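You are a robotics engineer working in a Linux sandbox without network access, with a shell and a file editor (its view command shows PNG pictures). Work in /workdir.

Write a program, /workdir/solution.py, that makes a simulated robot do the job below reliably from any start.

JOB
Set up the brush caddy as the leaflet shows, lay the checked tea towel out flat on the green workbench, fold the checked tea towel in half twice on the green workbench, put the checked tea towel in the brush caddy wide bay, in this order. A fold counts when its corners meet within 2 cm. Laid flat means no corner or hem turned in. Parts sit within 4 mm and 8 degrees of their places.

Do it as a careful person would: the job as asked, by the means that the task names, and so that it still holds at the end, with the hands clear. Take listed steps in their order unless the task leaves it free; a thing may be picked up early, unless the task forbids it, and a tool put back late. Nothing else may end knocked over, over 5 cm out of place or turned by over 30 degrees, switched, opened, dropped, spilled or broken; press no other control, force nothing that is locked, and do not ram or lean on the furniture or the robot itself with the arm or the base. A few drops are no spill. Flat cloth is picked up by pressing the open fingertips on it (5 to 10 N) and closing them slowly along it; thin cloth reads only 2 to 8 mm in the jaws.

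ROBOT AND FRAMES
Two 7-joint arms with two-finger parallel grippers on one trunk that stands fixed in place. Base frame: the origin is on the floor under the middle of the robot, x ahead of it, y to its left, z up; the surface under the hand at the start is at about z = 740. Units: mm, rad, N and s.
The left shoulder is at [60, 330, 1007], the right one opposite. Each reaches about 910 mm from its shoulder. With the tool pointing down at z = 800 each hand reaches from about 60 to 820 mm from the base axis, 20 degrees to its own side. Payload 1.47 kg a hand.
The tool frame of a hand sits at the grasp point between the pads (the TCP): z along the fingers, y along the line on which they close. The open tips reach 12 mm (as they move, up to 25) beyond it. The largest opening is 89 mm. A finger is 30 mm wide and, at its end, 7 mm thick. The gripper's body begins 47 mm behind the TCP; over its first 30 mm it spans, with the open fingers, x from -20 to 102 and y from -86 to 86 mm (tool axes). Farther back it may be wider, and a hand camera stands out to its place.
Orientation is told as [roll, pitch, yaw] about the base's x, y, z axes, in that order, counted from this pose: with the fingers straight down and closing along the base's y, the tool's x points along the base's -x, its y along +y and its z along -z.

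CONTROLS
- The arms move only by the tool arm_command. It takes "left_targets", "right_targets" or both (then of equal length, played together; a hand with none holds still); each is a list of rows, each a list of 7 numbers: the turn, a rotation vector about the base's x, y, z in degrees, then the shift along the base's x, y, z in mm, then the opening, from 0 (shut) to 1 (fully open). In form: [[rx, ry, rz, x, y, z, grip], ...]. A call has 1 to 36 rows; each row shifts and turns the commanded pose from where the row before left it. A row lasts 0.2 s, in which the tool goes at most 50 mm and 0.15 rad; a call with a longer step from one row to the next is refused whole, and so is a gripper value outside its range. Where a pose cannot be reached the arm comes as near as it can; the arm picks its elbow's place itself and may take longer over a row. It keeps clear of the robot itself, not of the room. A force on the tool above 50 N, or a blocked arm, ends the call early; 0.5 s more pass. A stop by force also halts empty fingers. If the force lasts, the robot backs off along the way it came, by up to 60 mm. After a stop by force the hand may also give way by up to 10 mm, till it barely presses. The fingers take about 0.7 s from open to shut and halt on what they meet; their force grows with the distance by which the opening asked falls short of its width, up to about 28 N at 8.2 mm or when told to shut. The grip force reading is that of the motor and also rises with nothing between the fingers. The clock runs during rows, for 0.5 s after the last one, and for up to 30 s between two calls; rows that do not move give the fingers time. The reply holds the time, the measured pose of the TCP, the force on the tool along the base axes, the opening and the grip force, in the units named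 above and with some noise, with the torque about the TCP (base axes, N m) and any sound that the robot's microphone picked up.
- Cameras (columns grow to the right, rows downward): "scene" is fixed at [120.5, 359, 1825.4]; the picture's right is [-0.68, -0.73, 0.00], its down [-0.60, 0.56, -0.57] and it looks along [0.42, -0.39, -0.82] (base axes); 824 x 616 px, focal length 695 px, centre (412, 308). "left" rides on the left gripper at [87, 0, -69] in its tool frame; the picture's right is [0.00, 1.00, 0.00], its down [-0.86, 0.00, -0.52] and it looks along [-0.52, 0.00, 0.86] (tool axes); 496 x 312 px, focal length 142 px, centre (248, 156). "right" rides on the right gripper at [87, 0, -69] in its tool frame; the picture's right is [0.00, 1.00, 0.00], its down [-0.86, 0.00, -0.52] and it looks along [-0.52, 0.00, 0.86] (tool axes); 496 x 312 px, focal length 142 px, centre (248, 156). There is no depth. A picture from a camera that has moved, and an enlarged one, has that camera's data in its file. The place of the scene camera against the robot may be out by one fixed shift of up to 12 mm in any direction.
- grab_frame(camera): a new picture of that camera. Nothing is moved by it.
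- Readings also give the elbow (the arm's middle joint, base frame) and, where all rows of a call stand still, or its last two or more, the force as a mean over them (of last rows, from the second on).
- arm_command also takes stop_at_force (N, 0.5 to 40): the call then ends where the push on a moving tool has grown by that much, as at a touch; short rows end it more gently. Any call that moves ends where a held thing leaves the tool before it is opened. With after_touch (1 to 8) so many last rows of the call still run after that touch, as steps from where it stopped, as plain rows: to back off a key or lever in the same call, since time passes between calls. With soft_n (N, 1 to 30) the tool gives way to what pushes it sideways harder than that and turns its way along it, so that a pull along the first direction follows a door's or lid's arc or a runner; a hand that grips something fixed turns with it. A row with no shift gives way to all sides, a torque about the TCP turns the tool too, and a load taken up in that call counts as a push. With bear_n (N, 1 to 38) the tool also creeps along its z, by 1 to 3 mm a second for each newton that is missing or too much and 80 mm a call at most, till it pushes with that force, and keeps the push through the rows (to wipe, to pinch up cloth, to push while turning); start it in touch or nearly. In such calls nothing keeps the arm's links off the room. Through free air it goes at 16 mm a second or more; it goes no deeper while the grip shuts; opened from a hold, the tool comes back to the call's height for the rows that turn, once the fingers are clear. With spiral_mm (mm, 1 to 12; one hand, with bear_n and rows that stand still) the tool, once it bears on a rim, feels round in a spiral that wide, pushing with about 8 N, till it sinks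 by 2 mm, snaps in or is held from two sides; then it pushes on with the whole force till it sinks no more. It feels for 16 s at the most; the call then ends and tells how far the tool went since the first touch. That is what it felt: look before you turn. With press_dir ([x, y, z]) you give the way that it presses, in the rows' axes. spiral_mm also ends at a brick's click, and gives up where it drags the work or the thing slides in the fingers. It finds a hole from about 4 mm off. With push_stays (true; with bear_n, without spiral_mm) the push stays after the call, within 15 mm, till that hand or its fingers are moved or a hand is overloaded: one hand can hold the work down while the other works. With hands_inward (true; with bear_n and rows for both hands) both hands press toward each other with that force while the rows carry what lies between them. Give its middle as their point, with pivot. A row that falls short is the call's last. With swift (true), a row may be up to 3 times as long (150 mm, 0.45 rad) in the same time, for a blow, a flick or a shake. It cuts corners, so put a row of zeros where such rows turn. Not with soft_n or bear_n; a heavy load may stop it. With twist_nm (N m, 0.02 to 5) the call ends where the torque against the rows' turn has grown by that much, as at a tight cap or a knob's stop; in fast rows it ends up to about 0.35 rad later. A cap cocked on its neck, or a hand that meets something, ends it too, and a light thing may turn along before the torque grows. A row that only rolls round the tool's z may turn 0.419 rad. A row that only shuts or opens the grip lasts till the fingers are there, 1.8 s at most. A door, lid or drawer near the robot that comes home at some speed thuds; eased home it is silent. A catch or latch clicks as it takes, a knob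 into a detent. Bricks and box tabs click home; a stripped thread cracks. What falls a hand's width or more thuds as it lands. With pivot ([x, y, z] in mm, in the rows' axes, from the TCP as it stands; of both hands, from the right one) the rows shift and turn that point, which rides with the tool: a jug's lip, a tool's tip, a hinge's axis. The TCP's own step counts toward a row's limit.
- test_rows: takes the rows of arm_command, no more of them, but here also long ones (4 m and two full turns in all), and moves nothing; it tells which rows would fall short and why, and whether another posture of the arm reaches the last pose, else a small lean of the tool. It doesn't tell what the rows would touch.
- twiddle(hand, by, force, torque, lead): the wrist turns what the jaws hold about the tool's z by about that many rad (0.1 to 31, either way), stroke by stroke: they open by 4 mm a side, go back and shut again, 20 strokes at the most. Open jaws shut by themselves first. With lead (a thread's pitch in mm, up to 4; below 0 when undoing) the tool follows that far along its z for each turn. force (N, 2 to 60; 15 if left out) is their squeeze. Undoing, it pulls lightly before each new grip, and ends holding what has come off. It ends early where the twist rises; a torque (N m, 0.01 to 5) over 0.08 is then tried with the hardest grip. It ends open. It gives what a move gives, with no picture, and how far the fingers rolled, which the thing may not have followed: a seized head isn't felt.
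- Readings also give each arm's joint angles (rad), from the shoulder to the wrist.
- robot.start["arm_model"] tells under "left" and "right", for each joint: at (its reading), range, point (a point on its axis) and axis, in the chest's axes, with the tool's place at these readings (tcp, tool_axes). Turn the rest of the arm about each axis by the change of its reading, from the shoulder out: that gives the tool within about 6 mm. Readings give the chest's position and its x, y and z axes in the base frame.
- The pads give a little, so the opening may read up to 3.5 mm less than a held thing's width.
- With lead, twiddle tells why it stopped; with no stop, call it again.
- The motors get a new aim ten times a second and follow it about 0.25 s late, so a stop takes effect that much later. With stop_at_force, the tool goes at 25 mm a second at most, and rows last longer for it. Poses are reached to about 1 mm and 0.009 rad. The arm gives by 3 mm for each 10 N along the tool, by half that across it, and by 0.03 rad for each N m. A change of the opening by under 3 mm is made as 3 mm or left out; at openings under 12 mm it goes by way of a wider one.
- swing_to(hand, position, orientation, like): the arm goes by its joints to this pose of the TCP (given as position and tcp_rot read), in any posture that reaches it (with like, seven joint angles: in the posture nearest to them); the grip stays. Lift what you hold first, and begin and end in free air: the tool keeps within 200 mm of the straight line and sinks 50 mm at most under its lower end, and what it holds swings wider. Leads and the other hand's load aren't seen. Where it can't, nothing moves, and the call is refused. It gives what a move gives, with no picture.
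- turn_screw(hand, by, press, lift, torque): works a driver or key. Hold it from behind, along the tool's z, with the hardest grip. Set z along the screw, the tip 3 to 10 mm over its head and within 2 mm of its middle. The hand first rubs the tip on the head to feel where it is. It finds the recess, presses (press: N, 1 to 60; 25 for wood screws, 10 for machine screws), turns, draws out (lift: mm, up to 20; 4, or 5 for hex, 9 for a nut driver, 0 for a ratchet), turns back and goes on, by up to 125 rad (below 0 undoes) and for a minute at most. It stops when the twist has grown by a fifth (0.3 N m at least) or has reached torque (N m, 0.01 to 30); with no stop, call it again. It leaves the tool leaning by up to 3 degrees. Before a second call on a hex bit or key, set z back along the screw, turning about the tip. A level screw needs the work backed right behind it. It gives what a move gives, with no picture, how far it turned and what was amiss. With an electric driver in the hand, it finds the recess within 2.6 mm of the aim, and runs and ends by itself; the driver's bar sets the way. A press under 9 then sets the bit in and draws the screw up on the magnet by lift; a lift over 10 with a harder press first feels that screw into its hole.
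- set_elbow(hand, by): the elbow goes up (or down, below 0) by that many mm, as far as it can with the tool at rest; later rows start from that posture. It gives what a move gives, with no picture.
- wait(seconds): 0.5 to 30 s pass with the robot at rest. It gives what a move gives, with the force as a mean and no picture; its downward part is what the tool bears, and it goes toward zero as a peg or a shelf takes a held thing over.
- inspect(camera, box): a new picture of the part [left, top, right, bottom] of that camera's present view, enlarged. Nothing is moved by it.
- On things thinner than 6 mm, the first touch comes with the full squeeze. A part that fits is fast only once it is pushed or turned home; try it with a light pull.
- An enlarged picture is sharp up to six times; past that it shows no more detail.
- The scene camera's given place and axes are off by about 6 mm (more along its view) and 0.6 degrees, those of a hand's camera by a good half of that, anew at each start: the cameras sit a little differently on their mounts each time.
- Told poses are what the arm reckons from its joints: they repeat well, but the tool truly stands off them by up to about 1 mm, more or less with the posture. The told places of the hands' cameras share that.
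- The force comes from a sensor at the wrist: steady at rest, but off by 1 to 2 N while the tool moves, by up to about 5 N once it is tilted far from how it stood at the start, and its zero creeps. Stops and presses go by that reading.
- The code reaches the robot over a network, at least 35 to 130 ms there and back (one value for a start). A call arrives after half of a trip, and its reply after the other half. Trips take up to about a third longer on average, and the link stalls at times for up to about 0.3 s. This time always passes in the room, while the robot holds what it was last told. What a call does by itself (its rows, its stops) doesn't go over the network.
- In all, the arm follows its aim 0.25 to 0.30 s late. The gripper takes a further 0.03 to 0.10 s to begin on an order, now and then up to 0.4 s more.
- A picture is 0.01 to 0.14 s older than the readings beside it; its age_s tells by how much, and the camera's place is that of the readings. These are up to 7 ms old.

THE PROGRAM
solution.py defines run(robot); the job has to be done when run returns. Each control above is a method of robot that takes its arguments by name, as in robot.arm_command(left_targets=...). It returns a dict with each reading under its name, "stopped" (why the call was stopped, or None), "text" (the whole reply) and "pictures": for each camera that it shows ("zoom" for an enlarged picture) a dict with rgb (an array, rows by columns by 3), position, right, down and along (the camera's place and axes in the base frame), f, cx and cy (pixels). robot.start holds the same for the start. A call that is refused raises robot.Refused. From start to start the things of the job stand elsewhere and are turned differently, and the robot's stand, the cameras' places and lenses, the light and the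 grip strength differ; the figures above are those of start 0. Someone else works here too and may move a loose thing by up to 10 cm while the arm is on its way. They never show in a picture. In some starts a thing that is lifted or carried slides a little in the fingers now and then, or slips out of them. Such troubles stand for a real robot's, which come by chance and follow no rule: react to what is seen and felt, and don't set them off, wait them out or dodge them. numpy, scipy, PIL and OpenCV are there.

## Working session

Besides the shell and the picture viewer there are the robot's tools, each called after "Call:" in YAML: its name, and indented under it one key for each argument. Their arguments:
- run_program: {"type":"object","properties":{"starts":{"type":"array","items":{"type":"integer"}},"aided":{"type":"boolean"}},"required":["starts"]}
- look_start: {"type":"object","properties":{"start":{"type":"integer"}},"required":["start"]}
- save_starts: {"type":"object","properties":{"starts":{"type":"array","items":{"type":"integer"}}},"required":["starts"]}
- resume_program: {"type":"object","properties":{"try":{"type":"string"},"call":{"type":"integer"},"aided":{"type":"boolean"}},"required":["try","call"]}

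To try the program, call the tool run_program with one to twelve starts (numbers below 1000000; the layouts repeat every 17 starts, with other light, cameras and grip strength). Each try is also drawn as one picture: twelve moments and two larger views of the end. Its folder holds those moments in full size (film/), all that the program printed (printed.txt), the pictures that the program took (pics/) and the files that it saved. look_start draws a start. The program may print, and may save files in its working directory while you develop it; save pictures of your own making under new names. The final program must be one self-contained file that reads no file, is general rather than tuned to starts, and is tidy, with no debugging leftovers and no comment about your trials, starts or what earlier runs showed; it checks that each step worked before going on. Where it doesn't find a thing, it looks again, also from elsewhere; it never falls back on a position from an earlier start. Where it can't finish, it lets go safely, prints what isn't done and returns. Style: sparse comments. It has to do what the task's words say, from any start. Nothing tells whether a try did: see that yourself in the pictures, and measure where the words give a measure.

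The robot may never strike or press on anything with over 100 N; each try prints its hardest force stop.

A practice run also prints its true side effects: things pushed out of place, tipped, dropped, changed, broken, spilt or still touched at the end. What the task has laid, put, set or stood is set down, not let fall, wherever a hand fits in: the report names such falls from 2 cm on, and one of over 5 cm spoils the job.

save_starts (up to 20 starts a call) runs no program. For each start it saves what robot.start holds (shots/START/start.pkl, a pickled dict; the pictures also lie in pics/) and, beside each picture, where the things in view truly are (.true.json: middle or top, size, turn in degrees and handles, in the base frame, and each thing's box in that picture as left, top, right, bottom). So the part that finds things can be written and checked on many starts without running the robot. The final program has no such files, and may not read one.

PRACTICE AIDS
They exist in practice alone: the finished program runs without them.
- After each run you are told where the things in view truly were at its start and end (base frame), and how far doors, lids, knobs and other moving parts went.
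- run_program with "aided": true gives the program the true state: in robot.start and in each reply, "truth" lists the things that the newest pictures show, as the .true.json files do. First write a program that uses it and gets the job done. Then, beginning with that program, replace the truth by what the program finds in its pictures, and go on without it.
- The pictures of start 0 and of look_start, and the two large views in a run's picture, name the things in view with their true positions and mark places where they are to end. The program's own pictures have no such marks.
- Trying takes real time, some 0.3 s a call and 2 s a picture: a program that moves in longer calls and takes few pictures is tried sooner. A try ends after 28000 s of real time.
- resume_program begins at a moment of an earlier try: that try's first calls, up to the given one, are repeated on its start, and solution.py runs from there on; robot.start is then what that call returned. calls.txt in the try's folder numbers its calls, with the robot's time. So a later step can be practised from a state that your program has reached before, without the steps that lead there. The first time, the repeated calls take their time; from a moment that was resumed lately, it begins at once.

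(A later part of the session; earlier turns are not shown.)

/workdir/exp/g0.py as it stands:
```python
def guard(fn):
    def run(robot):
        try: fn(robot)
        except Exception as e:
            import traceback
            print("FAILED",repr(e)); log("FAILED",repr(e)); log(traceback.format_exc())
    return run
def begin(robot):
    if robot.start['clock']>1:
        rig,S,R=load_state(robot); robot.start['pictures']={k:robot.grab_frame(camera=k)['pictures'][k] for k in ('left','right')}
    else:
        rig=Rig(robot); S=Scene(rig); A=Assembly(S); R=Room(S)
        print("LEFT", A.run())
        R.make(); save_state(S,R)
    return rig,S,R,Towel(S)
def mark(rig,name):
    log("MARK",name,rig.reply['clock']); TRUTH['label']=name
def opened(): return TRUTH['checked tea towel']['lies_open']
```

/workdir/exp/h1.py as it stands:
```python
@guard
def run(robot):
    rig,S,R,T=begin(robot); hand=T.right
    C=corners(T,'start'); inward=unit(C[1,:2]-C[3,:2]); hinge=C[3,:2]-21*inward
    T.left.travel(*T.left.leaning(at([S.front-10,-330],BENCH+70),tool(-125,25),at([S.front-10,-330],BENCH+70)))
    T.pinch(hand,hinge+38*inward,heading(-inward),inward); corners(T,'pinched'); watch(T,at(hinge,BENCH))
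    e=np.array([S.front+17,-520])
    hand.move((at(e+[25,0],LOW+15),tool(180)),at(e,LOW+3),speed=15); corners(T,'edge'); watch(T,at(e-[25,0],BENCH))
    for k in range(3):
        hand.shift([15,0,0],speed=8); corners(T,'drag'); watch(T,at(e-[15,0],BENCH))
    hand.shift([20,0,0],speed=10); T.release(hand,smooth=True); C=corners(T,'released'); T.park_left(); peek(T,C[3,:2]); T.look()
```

```bash
cd /workdir && ls src exp && wc -l src/*.py exp/g0.py exp/g3.py exp/h0.py exp/h1.py && cat src/70_towel.py
```

```text
exp:
a1.py
a2.py
base0.py
c2.py
common.py
e1.py
e2.py
f0.py
f1.py
g0.py
g1.py
g2.py
g3.py
h0.py
h1.py
k1.py
k2.py
leaf.json
s1.py
s2.py
t1.py
t10.py
t11.py
t2.py
t3.py
t4.py
t5.py
t6.py
t7.py
t8.py
t9.py

src:
00_head.py
01_dev.py
05_view.py
10_kin.py
20_motion.py
30_seen.py
35_things.py
40_vantage.py
45_scene.py
50_grasp.py
55_assembly.py
57_room.py
60_towel_seen.py
70_towel.py
    73 src/00_head.py
    65 src/01_dev.py
   143 src/05_view.py
    62 src/10_kin.py
   235 src/20_motion.py
    98 src/30_seen.py
   304 src/35_things.py
    71 src/40_vantage.py
   130 src/45_scene.py
   134 src/50_grasp.py
   287 src/55_assembly.py
    74 src/57_room.py
   161 src/60_towel_seen.py
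   333 src/70_towel.py
    18 exp/g0.py
    50 exp/g3.py
    34 exp/h0.py
    11 exp/h1.py
  2283 total
# ---------------------------------------------------------------- handling the towel

SIZE = 300.0
WIDTH, LENGTH = 300.0, 312.0
LOW = BENCH + 26
DOWN = [0, 0, -1]


class Towel:
    """Works in the free part of the bench, between the caddy and the right wall."""

    def __init__(self, scene):
        self.scene, self.rig, self.left, self.right = scene, scene.rig, scene.rig.left, scene.rig.right
        self.wall, self.back = scene.left_edge - 1190, scene.front + 400
        if scene.leaflet:
            edge = scene.leaflet.point(grid(0, np.linspace(-210, 210, 22), 0))
            self.back = np.min(edge[(edge[:, 1] < Room.SIDE) & (edge[:, 1] > -620), 0], initial=scene.front + 600)
        self.home = np.array([max(scene.front + 25, np.clip(self.back - 360, 262, 285)), Room.SIDE - 55])
        log("SITE", self.home, self.back)  # DEV

    def look(self, xy=None, height=450, yaw=180):
        hand, scene = self.right, self.scene
        centre = self.home + [150, -220] if xy is None else xy
        self.rise(hand, 150)
        hand.grip = FULL_OPENING
        hand.travel(*eye_at(at(centre, BENCH + height), tool(yaw, -13)))
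        plan = Plan(panorama(hand), (scene.front - 10, self.wall + 15), (self.home[0] + 440, Room.SIDE + 10), BENCH + 2)
        cloth = Cloth(plan, (plan.xy[..., 0] > scene.front + 2) & ~np.any([t.covers(plan.xy, 3) for t in scene.furniture()], 0))
        note_cloth(cloth)  # DEV
        if not cloth.found:
            raise Failed("the towel is not to be seen")
        return cloth

    def rise(self, hand, height):
        if hand.p[2] < BENCH + height - 5:
            hand.move(hand.leaning(at(hand.p, BENCH + height), hand.R, hand.p))

    def stance(self, hand, places, yaws, opening):
        """An orientation with the fingertips level with each other, in which the hand can work at the places."""
        blocks, points = self.scene.obstacles(), gripper(opening)
        for pitch in sorted(range(-45, 46, 3), key=abs):
            for yaw in yaws:
                R = tool(hand.allows(places[0], yaw), pitch)
                if all(clearance(at(xy, LOW) + points @ R.T, blocks) > 5 and hand.reaches(at(xy, LOW - 8), R)
                       and hand.reaches(at(xy, LOW + 40), R) for xy in places):
                    return R
        raise Failed("the towel is out of reach")

    def hover(self, hand, xy, R, opening):
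        self.rise(hand, 125)
        hand.grip = opening
        above = hand.leaning(at(xy, LOW + 100), R, at(xy, LOW + 100))
        carry(hand, above, self.scene.obstacles())
        if hand is self.right and not -0.1 < hand.q[2] < 0.8:
            hand.swing(*above, 0.4)

    def touch(self, hand, xy, R, height=12):
        if hand.move((at(xy, LOW + height), R)) or norm(hand.p[:2] - xy) > 8:
            raise Failed("the hand did not get to the towel")
        hand.shift([0, 0, -height - 22], stop_at_force=2.5)

    def pinch(self, hand, xy, yaw, inward, opening=36, force=5, height=12):
        """Gathers a ridge between the fingertips; a narrow, light pinch takes the top layer alone."""
        R = self.stance(hand, [xy, xy + 15 * inward], [yaw], opening)
        self.hover(hand, xy, R, opening)
        xy = xy + inward * min(np.degrees(norm(split_pose(R)[0])), 7)
        for n in range(3):
            hand.grip = min(opening + 10 * n, FULL_OPENING)
            self.touch(hand, xy + 4 * n * inward, R, height)
            hand.play([hand.row()] * 2 + hand.grip_rows(0, int(hand.grip / 7.2)) + [hand.row()], bear_n=force + 1.5 * n, press_dir=DOWN)
            log("PINCH", hand.side, xy, split_pose(R)[1], np.degrees(norm(split_pose(R)[0])), hand.opening, hand.read("grip_force"), hand.p[2])  # DEV
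            hand.shift(12 * UP)
            if hand.opening > 1.4:
                return
            hand.set_grip(min(opening + 10 * n + 10, FULL_OPENING))
        raise Failed("the fingers missed the towel")

    def pinch_corner(self, hand, tip, inward, height=12):
        self.pinch(hand, tip + 24 * inward, heading(-inward), inward, height=height)

    def release(self, *hands, smooth=False, opening=36):
        """Sets the pinches down; the opening fingers may smooth them out."""
        for hand in hands if smooth else ():
            hand.shift([0, 0, LOW - 8 - hand.p[2]], speed=20, stop_at_force=2.5)
            hand.play([hand.row()] + hand.grip_rows(opening, 4) + [hand.row()], bear_n=3, press_dir=DOWN)
        self.rig.play({h: h.grip_rows(opening, 1 if smooth else 3) + h.rows(h.p + 20 * UP, h.pose(h.p + 100 * UP, h.yaw))
                       for h in hands})

    def park_left(self):
        hand = self.left
        if hand.p[1] < 0:
            hand.move(hand.pose(at(hand.p, max(hand.p[2], BENCH + 250)), hand.yaw))
            hand.travel(*hand.pose([400, 40, BENCH + 320], 110))

    def shake(self, hands, times=3, by=110):
        self.rig.play({h: [h.row([0, 0, by]), h.row([0, 0, -by])] * times + [h.row()] * 3 for h in hands}, swift=True)

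    def check_hold(self, *hands):
        if any(hand.opening < 0.5 for hand in hands):
            raise Failed("the towel slipped out")

    def pair(self, span, ahead, height, yaw):
        """Places for both hands, ahead of the towel's near hem."""
        x, y = self.home + [ahead, -18]
        return (at((x, y), BENCH + height), 180 - yaw), (at((x, y - span), BENCH + height), 180 + yaw)

    def lift(self, stop):
        left, right = self.left, self.right
        apart = unit(at(right.p - left.p, 0))
        if not self.rig.together([(h.p + 110 * UP + s * 8 * apart, h.yaw) for h, s in ((left, 1), (right, -1))], stop):
            raise Failed("the hands did not get to their places")
        self.check_hold(left, right)

    def stretch(self):
        """Draws what both hands hold taut along y; returns the span."""
        left, right = self.left, self.right
        self.rig.play({left: left.rows(left.pose(left.p, left.yaw, 125)),
                       right: right.rows((right.p, right.pose(right.p - [0, 70, 0], right.yaw, 125)[1]))})
        if not right.shift([0, -100, 0], speed=20, stop_at_force=3):
            raise Failed("the towel slipped out")
        right.shift([0, 8, 0])
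        log("SPAN", norm(left.p - right.p))  # DEV
        return norm(left.p - right.p)

    def lay_kite(self, corner):
        """Hangs the towel from one corner and lays it out with that corner where the left hand can take it."""
        hand = self.right
        self.pinch_corner(hand, corner.tip, corner.inward, 35)
        way, end = direction(100), self.home + [75, -25]
        hand.move(at(hand.p, BENCH + 200), hand.pose(at(end - 330 * way, BENCH + 440), 105, 125))
        self.check_hold(hand)
        self.shake([hand])
        hand.move(hand.pose(at(end - 420 * way, BENCH + 430), 105), hand.pose(at(end - 370 * way, BENCH + 385), 105),
                  hand.pose(at(end - 30 * way, LOW + 25), 105), hand.pose(at(end, LOW + 4), 105), speed=40)
        self.release(hand, smooth=True)

    def lay_triangle(self, cloth):
        """Hangs the kite from its head and its tail, and lays it down with its side corners toward the robot."""
        head, inward = cloth.point(direction(100))
        tail, back = cloth.point(unit(cloth.farthest_from(head) - head))
        log("KITE", head, tail, norm(tail - head))  # DEV
        self.pinch_corner(self.right, tail, back)
        self.pinch(self.left, head + 24 * inward, float(np.clip(heading(-inward) % 360, 85, 120)), inward)
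        span = 365
        self.lift(self.pair(span, 90, 300, 90))
        self.rig.play({hand: hand.rows(hand.pose(hand.p, hand.yaw, 125)) for hand in (self.left, self.right)})
        self.shake([self.left, self.right])
        note_air(self)  # DEV
        self.rig.together(self.pair(span, 20, 270, 90), self.pair(span, 225, 65, 90), self.pair(span, 250, 36, 90))
        self.release(self.right)

    def take_side_corner(self):
        a = self.left.p[:2]
        cloth = self.look(a + [-90, -250], 330, 215)
        tip, inward = cloth.point(unit(perp(cloth.farthest_from(a) - a)) * -1)
        if not 200 < norm(tip - a) < 320:
            raise Failed("no corner came free")
        self.pinch_corner(self.right, tip, inward)

    def take_corners(self, left, right):
        self.pinch_corner(self.right, right.tip, right.inward)
        self.pinch_corner(self.left, left.tip, left.inward)

    def take_far_corners(self, left, right):
        """Pinches them along the far hem, which lets the left hand lean out."""
        across = unit(right.tip - left.tip)
        for hand, corner, way in ((self.right, right, across), (self.left, left, -across)):
            self.pinch(hand, corner.tip + 22 * corner.inward - 11 * perp(across), heading(way), -way, 40)

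    def stroke(self, hand, corner, tip, inward):
        """Where a hand begins and ends when it drags a corner to a new tip and direction."""
        start, end = corner.tip + 34 * corner.inward, tip + 34 * inward
        yaws = sorted((heading(corner.inward) + side for side in (-90, 90)), key=lambda yaw: abs(wrap(yaw - hand.bearing(start) + 180)))
        R = self.stance(hand, [start, end, end - 24 * inward], yaws, 48)
        goal = turn(UP, np.clip(wrap(heading(inward) - heading(corner.inward)), -40, 40)) @ R
        return start, R, end, goal if hand.reaches(at(end - 24 * inward, LOW), goal) else R, inward

    def smooth(self, strokes):
        """Drags corners to their places and strokes them out: one finger holds the cloth while the other opens."""
        for hand, (start, R, *_) in strokes.items():
            self.hover(hand, start, R, 0)
            self.touch(hand, start, R, 25)
        n = max(len(hand.path((at(end, hand.p[2]), R), speed=10, spin=5)) for hand, (_, _, end, R, _) in strokes.items())
        rows = {}
        for hand, (_, _, end, R, inward) in strokes.items():
            rows[hand] = [hand.row()] + [hand.row(at(end - hand.p[:2], 0) / n, np.degrees(rotvec(R @ hand.R.T)) / n)] * n
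            outward = -at(unit(R[:2, 1]), 0) * np.sign(R[:2, 1] @ inward)
            for hand.grip in np.linspace(0, 48, 7)[1:]:
                rows[hand].append(hand.row(4 * outward))
            rows[hand] += [hand.row()] * 2
        self.rig.play(rows, bear_n=4, press_dir=DOWN)
        self.rig.play({h: h.rows(h.p + 25 * UP, h.pose(h.p + 100 * UP, h.yaw)) for h in strokes})
        self.park_left()

    def smooth_hem(self, cloth, far):
        """Draws the far or the near hem out to the towel's full size."""
        corners, (ahead, aside) = cloth.four(), cloth.axes
        ends, others, out = (corners[::3], corners[1:3], ahead) if far else (corners[1:3], corners[::3], -ahead)
        depth = max(np.mean([c.tip @ out for c in others]) + LENGTH, *(c.tip @ out for c in ends)) + 4
        middle, jobs = np.mean([c.tip @ aside for c in corners]), []
        for corner, side in zip(ends, (aside, -aside)):
            goal = depth * out + max(middle * (side @ aside) + WIDTH / 2 + 7, corner.tip @ side) * side
            goal[0] = np.clip(goal[0], min(corner.tip[0], max(self.scene.front + 10, 240)),
                              max(corner.tip[0], min(self.back - 35, self.home[0] + 325)))
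            jobs.append((corner, goal, -unit(side + out)))
            log("SMOOTH", far, corner.tip, goal, corner.score)  # DEV
        try:
            strokes = [{self.right: self.stroke(self.right, *jobs[1]), self.left: self.stroke(self.left, *jobs[0])}]
        except Failed:
            strokes = [{self.right: self.stroke(self.right, *job)} for job in jobs]
        for stroke in strokes:
            self.smooth(stroke)

    def flap(self, corner):
        """Lifts a corner that is turned under, so that it falls open, and lays it back."""
        hand, inward = self.right, corner.inward
        xy = corner.tip + 34 * inward
        R = self.stance(hand, [xy, xy - 30 * inward], [heading(inward) + 90, heading(inward) - 90], 36)
        self.pinch(hand, xy, split_pose(R)[1], inward)
        hand.move(at(xy + 20 * inward, LOW + 70), at(xy - 25 * inward, LOW + 85), speed=25)
        self.shake([hand], 2, 25)
        hand.move(at(xy - 15 * inward, LOW + 55), at(xy + 35 * inward, LOW + 4), speed=20)
        self.release(hand, smooth=True)

    def hang(self, yaw=65):
        self.lift(self.pair(225, 120, 345, yaw))
        span = self.stretch()
        self.shake([self.left, self.right])
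        self.check_hold(self.left, self.right)
        note_air(self)  # DEV
        return span

    def lay_toward(self, span, yaws=(65, 55, 50)):
        """Lays the hanging towel out with the held hem near the robot."""
        room = min(self.left.farthest(self.home[1] - 18, BENCH + 320, 180 - yaws[0]), self.back - 25, self.home[0] + 340) - self.home[0]
        log("ROOM", room)  # DEV
        self.rig.together(self.pair(span, room, 325, yaws[0]), self.pair(span, 50, 50, yaws[1]), self.pair(span, 16, 32, yaws[2]))
        self.release(self.right, self.left, smooth=True)
        self.park_left()

    def lay_away(self, span):
        """Lays it out with the free hem near the robot."""
        start = max(self.scene.front + 15 - self.home[0], -35)
        end = min(self.left.farthest(self.home[1] - 18, BENCH + 30, 90), self.back - 50, self.home[0] + start + 315) - self.home[0]
        log("ROOM", start, end)  # DEV
        self.rig.together(self.pair(span, start, 315, 90), self.pair(span, end - 34, max(345 + start - end, 50), 90), self.pair(span, end, 32, 90))
        self.release(self.right, self.left, smooth=True)
        self.park_left()

    def fold_across(self, corners):
        """Lifts the towel by the middles of its side hems and lays both halves down together."""
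        left, right = (corners[0] + corners[1]) / 2, (corners[2] + corners[3]) / 2
        across = unit(right - left)
        self.pinch(self.right, right - 17 * across, heading(across), -across, 42, 6)
        self.pinch(self.left, left + 17 * across, heading(-across), across, 42, 6)
        self.lift(self.pair(norm(right - left) - 60, 190, 205, 90))
        span = self.stretch()
        note_air(self)  # DEV
        if TRUTH.get("shake"): self.shake([self.left, self.right], 3, 60); note_air(self)  # DEV
        self.rig.together(self.pair(span, 215, 185, 90), self.pair(span, 65, 45, 90), self.pair(span, 45, 30, 90), speed=30)
        self.release(self.right, self.left)
        self.park_left()

    def fold_along(self, cloth):
        """Lifts the strip by its middle and lays both halves down together."""
        hand = self.right
        centre, along, _, _ = cloth.box()
        self.pinch(hand, centre - 10 * along, heading(perp(along)), np.zeros(2), FULL_OPENING, 10, 20)
        end, R = self.home + [130, -195], tool(180)
        hand.move(at(hand.p, BENCH + 225), (at(end - [0, 250], BENCH + 225), R), speed=25)
        self.check_hold(hand)
        note_air(self)  # DEV
        hand.move(*[at(end - [0, back], BENCH + TIP + height) for back, height in ((250, 190), (230, 145), (120, 100), (30, 40), (0, 12))],
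                  (at(end, BENCH + 8) - TIP * tool(180, 0, -15)[:, 2], tool(180, 0, -15)), speed=20)
        hand.set_grip(24, 3)
        hand.move(hand.p - 25 * hand.R[:, 2], hand.p + 100 * UP, speed=25)

    def scoop(self, hand, edge, inward, depth=70):
        """Gathers all layers from an edge: the outer finger sweeps in while the inner one stands on the cloth."""
        opening = depth + 6
        xy = edge + inward * (opening / 2 - 6)
        R = turn(at(perp(inward), 0), -3) @ tool(heading(inward) - 90 + 180 * self.flipped())
        self.hover(hand, xy, R, opening)
        self.touch(hand, xy, R, 20)
        rows = [hand.row()] * 2
        for hand.grip in np.linspace(opening, 14, 13)[1:]:
            rows.append(hand.row(at(inward, 0) * (opening - 14) / 24))
        hand.play(rows + hand.grip_rows(0) + [hand.row()] * 2, bear_n=12, press_dir=DOWN)
        log("SCOOP", hand.opening, hand.p)  # DEV

    def flipped(self):
        return direction(self.scene.caddy.yaw)[1] > 0

    def stow(self, cloth):
        """Carries the folded towel by its near edge and lays it in the wide bay."""
        hand, caddy = self.right, self.scene.caddy
        corners = cloth.quad()
        inward = unit(perp(corners[2] - corners[1]))
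        self.scoop(hand, (corners[1] + corners[2]) / 2, inward)
        bay, away = caddy.point([Caddy.BAY, 0, 0])[:2], direction(caddy.yaw + 90 + 180 * self.flipped())
        R, floor = tool(caddy.yaw), BENCH + Caddy.FLOOR + TIP
        hand.move(at(hand.p, BENCH + 200), hand.leaning(at(hand.p, BENCH + 330), hand.R, hand.p), speed=25)
        self.check_hold(hand)
        hand.move(hand.leaning(at(bay + 60 * away, BENCH + 330), R, at(bay, BENCH + 330)), (at(bay + 72 * away, floor + 150), R), speed=20)
        self.rig.wait(1.5)
        self.check_hold(hand)
        note_air(self)  # DEV
        hand.move(at(bay + 72 * away, floor + 125), at(bay + 55 * away, floor + 90), at(bay - 8 * away, floor + 26), at(bay - 18 * away, floor + 14), speed=15)
        hand.shift([0, 0, -25], stop_at_force=2.5)
        rows = [hand.row()]
        for hand.grip in np.linspace(14, 60, 7)[1:]:
            rows.append(hand.row(at(-away, 0) * 3.8))
        hand.play(rows + [hand.row()], bear_n=4, press_dir=DOWN)
        hand.move(hand.p + 30 * UP, hand.p + 220 * UP, speed=30)

    def let_go(self):
        holding = [hand for hand in (self.right, self.left) if hand.grip == 0 and hand.opening > 0.5]
        for hand in (self.right, self.left):
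            if hand not in holding:
                hand.set_grip(36)
                self.rise(hand, 150)
        if holding == [self.right]:
            self.park_left()
        if len(holding) == 2:
            self.rig.together(*[[(at(hand.p, z), hand.yaw) for hand in (self.left, self.right)] for z in (LOW + 15,)])
        elif holding:
            hand = holding[0]
            hand.move(hand.pose(at(self.home + [70, -90], max(hand.p[2], LOW + 60)), hand.yaw), hand.pose(at(self.home + [70, -90], LOW + 25), hand.yaw))
        if holding:
            self.release(*holding)
        self.park_left()
```

```bash
cd /workdir && cat src/60_towel_seen.py && cat exp/g0.py && cat exp/g3.py
```

```text
# ---------------------------------------------------------------- seeing the towel

class Plan:
    """Pictures laid out on a level plane at 1 mm a pixel; rows run along -x and columns along -y."""

    def __init__(self, views, low, high, z):
        self.origin = np.array(high, float)
        rows, cols = np.ceil(self.origin - low).astype(int)
        self.xy = self.origin - np.stack(np.mgrid[:rows, :cols], -1)
        points = np.concatenate([self.xy, np.full((rows, cols, 1), z)], -1)
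        total, weight = np.zeros((rows, cols, 3), np.float32), np.zeros((rows, cols), np.float32)
        for view in views:
            uv = view.project(points).astype(np.float32)
            border = np.minimum(uv, np.float32([view.width - 1, view.height - 1]) - uv).min(-1)
            w = np.clip(border / 10, 0, 1)
            total += w[..., None] * cv2.remap(view.rgb, uv[..., 0], uv[..., 1], cv2.INTER_LINEAR)
            weight += w
        self.seen = weight > 0.05
        self.rgb = total / np.maximum(weight, 1e-3)[..., None]

    def sample(self, image, xy):
        index = self.origin - np.asarray(xy, float)
        return ndimage.map_coordinates(image, [index[..., 0], index[..., 1]], order=1, mode="nearest")


def disc(radius):
    return cv2.getStructuringElement(cv2.MORPH_ELLIPSE, (2 * radius + 1,) * 2)


def fit_line(points):
    centre = points.mean(0)
    _, s, vt = np.linalg.svd(points - centre, full_matrices=False)
    along = vt[0] * np.sign(vt[0] @ (points[-1] - points[0]))
    return centre, along, s[1] / np.sqrt(len(points))


def crossing(p, u, q, v):
    return p + u * np.linalg.solve(np.array([u, -v]).T, q - p)[0]


class Corner:
    def __init__(self, tip, hems, score):
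        self.tip, self.hems, self.score = tip, hems, score
        self.inward = unit(hems[0] + hems[1])


class Cloth:
    """The towel as seen from above: its outline and the corners that lie free."""

    def __init__(self, plan, allowed):
        self.plan = plan
        green, self.blue = chroma(cv2.GaussianBlur(plan.rgb, (0, 0), 0.8))
        allowed = allowed & plan.seen
        bench = allowed & (green > 0.6 * np.percentile(green[allowed], 70))
        level, cast = np.median(green[bench]), np.median(self.blue[bench])
        self.grey = np.log(cv2.GaussianBlur(plan.rgb[..., 0], (0, 0), 0.8) + 6)
        checks = self.blue - ndimage.median_filter(self.blue[::4, ::4], 9).repeat(4, 0).repeat(4, 1)[
            :green.shape[0], :green.shape[1]] > 0.22
        mask = allowed & (green < 0.42 * level) & (self.blue > cast - 0.75)
        mask = cv2.morphologyEx(np.uint8(mask), cv2.MORPH_OPEN, disc(2))
        labels, n = ndimage.label(cv2.morphologyEx(mask, cv2.MORPH_CLOSE, disc(2)))
        votes = np.bincount(labels[checks & (ndimage.binary_erosion(mask, iterations=3))], minlength=n + 1)
        votes[0] = 0
        self.found = votes.max() > 150
        if not self.found:
            return
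        self.mask = ndimage.binary_fill_holes(labels == votes.argmax())
        self.area = float(self.mask.sum())
        self.centre = plan.xy[self.mask].mean(0)
        self.outline = self.trace()
        self.corners = self.find_corners()

    def trace(self):
        """The outline, anticlockwise, a point each millimetre."""
        contour = max(cv2.findContours(np.uint8(self.mask), cv2.RETR_EXTERNAL, cv2.CHAIN_APPROX_NONE)[0], key=len)
        points = ndimage.gaussian_filter1d(self.plan.origin - contour[:, 0, ::-1], 1.5, axis=0, mode="wrap")
        if cv2.contourArea(np.float32(points), True) < 0:
            points = points[::-1]
        points = np.vstack([points, points[:1]])
        run = np.r_[0, np.cumsum(np.linalg.norm(np.diff(points, axis=0), axis=1))]
        steps = np.arange(0, run[-1], 1.0)
        return np.stack([np.interp(steps, run, points[:, 0]), np.interp(steps, run, points[:, 1])], 1)

    def weave(self, tip, hems, size=30):
        """How well the checks near a corner run along its two hems, from -1 to 1."""
        a, b = np.mgrid[3:size + 3, 3:size + 3]
        patch = self.plan.sample(self.grey, tip + a[..., None] * hems[0] + b[..., None] * hems[1])
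        slope = np.gradient(patch, axis=0) + 1j * np.gradient(patch, axis=1)
        return float(np.real(slope ** 4 / (np.abs(slope) ** 2 + 1e-9)).sum() / (np.abs(slope) ** 2).sum())

    def find_corners(self):
        line, n = self.outline, len(self.outline)
        before, after = line - np.roll(line, 12, 0), np.roll(line, -12, 0) - line
        bend = np.degrees(np.arctan2(before[:, 0] * after[:, 1] - before[:, 1] * after[:, 0], (before * after).sum(1)))
        corners = []
        for i in np.flatnonzero((bend > 50) & (bend == ndimage.maximum_filter1d(bend, 25, mode="wrap"))):
            (p, u, e0), (q, v, e1) = (fit_line(line[(i + s * np.arange(4, 30)) % n]) for s in (1, -1))
            angle = np.degrees(np.arccos(u @ v))
            if not 45 < angle < 130:
                continue
            tip = crossing(p, u, q, v)
            score = self.weave(tip, (u, v)) - abs(angle - 90) / 70 - 0.2 * (e0 + e1) - max(0, norm(tip - line[i]) - 3) / 12
            corners.append(Corner(tip if norm(tip - line[i]) < 6 else line[i], (u, v), score))
        return sorted(corners, key=lambda c: -c.score)

    def corner_near(self, xy, within):
        near = [c for c in self.corners if norm(c.tip - xy) < within]
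        return max(near, key=lambda c: c.score - norm(c.tip - xy) / (2 * within)) if near else None

    def point(self, way):
        """The tip that lies farthest that way, and the direction from it into the cloth."""
        tip = self.outline[np.argmax(self.outline @ way)]
        corner = self.corner_near(tip, 12)
        if corner and corner.score > -0.4:
            return corner.tip, corner.inward
        return tip, unit(self.plan.xy[self.mask & (np.linalg.norm(self.plan.xy - tip, axis=-1) < 45)].mean(0) - tip)

    def box(self):
        """The middle, the long direction (to the left), the length and the width of the rectangle round it."""
        centre, size, angle = cv2.minAreaRect(np.float32(self.outline))
        along = direction(angle + 90 * (size[1] > size[0]))
        return np.array(centre), along * np.sign(along[1]), max(size), min(size)

    def quad(self):
        """The four lines that fit the outline, as their crossings: far left, near left, near right, far right."""
        n = len(self.outline)
        ends = [np.argmax(self.outline @ direction(heading(self.box()[1]) % 90 // 45 * -90 + heading(self.box()[1]) % 90 + a))
                for a in (45, 135, 225, 315)]
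        sides = []
        for a, b in zip(ends, np.roll(ends, -1)):
            length = max((b - a) % n, 10)
            sides.append(fit_line(self.outline[(a + np.arange(length // 10, length - length // 10)) % n])[:2])
        return np.array([crossing(*sides[k - 1], *sides[k]) if abs(sides[k - 1][1] @ sides[k][1]) < 0.9 else self.outline[ends[k]]
                         for k in range(4)])

    @property
    def axes(self):
        """The directions of the weave: the one that is nearest to ahead, and the one to its left."""
        slope = (np.gradient(self.grey, axis=0) + 1j * np.gradient(self.grey, axis=1))[ndimage.binary_erosion(self.mask, iterations=4)]
        ahead = direction(np.degrees(np.angle((slope ** 4 / (np.abs(slope) ** 2 + 1e-9)).sum())) / 4)
        return ahead, perp(ahead)

    def four(self):
        """The likeliest corners of a towel that lies open: far left, near left, near right, far right."""
        corners = []
        for angle in heading(self.axes[0]) + np.array([45, 135, 225, 315]):
            way = direction(angle)
            tip, inward = self.point(way)
            near = [c for c in self.corners if c.score > -0.5 and (tip - c.tip) @ way < 35 and c.inward @ way < -0.5
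                    and unit(c.tip - self.centre) @ way > 0.9]
            corners.append(near[0] if near else Corner(tip, [inward] * 2, -1.0))
        return corners

    def gap(self, xy):
        return float(np.linalg.norm(self.outline - xy, axis=1).min())

    def farthest_from(self, xy):
        return self.outline[np.argmax(np.linalg.norm(self.outline - xy, axis=1))]



def guard(fn):
    def run(robot):
        try: fn(robot)
        except Exception as e:
            import traceback
            print("FAILED",repr(e)); log("FAILED",repr(e)); log(traceback.format_exc())
    return run
def begin(robot):
    if robot.start['clock']>1:
        rig,S,R=load_state(robot); robot.start['pictures']={k:robot.grab_frame(camera=k)['pictures'][k] for k in ('left','right')}
    else:
        rig=Rig(robot); S=Scene(rig); A=Assembly(S); R=Room(S)
        print("LEFT", A.run())
        R.make(); save_state(S,R)
    return rig,S,R,Towel(S)
def mark(rig,name):
    log("MARK",name,rig.reply['clock']); TRUTH['label']=name
def opened(): return TRUTH['checked tea towel']['lies_open']
def spread(T,until):
    last=None; rig=T.rig; ops=[]
    while rig.reply['clock']<until:
      try:
        cl=T.look(); share=cl.area/WIDTH/LENGTH
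        if share>0.6:
            F=cl.four(); sc=[c.score for c in F]
            log("FOUR",share,np.array(sc),[int(norm(a.tip-b.tip)) for a,b in zip(F,F[1:]+F[:1])])
            if share>=0.965 and min(sc)>-0.05 or share>0.94 and min(sc)>-0.2 and len(ops)>=3: return cl
            bad=[c for c in F if c.score<-0.35]
            if len(ops)<2:
                far=len(ops)==0; ops.append('s'); mark(rig,'sfar' if far else 'snear'); T.smooth_hem(cl,far); continue
            if len(ops)<5 and not bad:
                far=len(ops)%2==0; ops.append('s'); mark(rig,'sfar' if far else 'snear'); T.smooth_hem(cl,far); continue
            if len(bad)==1 and 'f' not in ops and which()%2:
                ops+=['f']; mark(rig,'flap'); T.flap(bad[0]); continue
            if ops[-1]=='f' and len(ops)<5:
                ops.append('s'); k=int(np.argmin(sc)); mark(rig,'sfar' if k in (0,3) else 'snear'); T.smooth_hem(cl,k in (0,3)); continue
            near,far=min(sc[1],sc[2])-(norm(F[1].tip-F[2].tip)<270),min(sc[0],sc[3])-(norm(F[0].tip-F[3].tip)<270)
            ops=[]; last='hang'
            if near>-0.35 and near>far-0.3:
                mark(rig,'toward'); T.take_corners(F[1],F[2]); T.lay_toward(T.hang()); continue
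            if far>-0.35:
                mark(rig,'away'); T.take_far_corners(F[0],F[3]); T.lay_away(T.hang(90)); continue
        ops=[]
        head=cl.point(direction(100))[0]; tail=cl.farthest_from(head)
        if last=='kite' and norm(head-tail)>372:
            last='tri'; mark(rig,'tri'); T.lay_triangle(cl); T.take_side_corner(); mark(rig,'first'); T.lay_toward(T.hang())
            continue
        if last=='kite': c=Corner(cl.point(unit(tail-head))[0],[cl.point(unit(tail-head))[1]]*2,0)
        else:
            good=[c for c in cl.corners if c.score>-0.4] or cl.corners[:1]
            c=min(good,key=lambda c:c.tip[1])
        last='kite'; mark(rig,'kite'); T.lay_kite(c)
      except Failed as e:
        log("TROUBLE",e); last=None; T.let_go()
def close(T,xy,h=230):
    hand=T.right; hand.travel(*eye_at(at(xy,BENCH+h),tool(180,-13))); TRUTH['tag']='close'
    zoom(hand,at(xy,BENCH)+grid([-90,90],[-100,100],0),5); TRUTH['tag']=''; true_towel()
@guard
def run(robot):
    rig,S,R,T=begin(robot)
    until=rig.reply['clock']+420
    cl=spread(T,until)
    if cl is None: return
    mark(rig,'fold1'); T.fold_across(np.array([c.tip for c in cl.four()])); cl=T.look()
    c=cl.box()[0]; close(T,c+[0,80]); close(T,c-[0,80])
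    mark(rig,'fold2'); T.fold_along(cl); cl=T.look(); close(T,cl.centre)
    mark(rig,'restore'); R.restore(); T.park_left(); cl=T.look()
    mark(rig,'stow'); T.stow(cl); close(T,S.caddy.point([Caddy.BAY,0,0])[:2],330)
```

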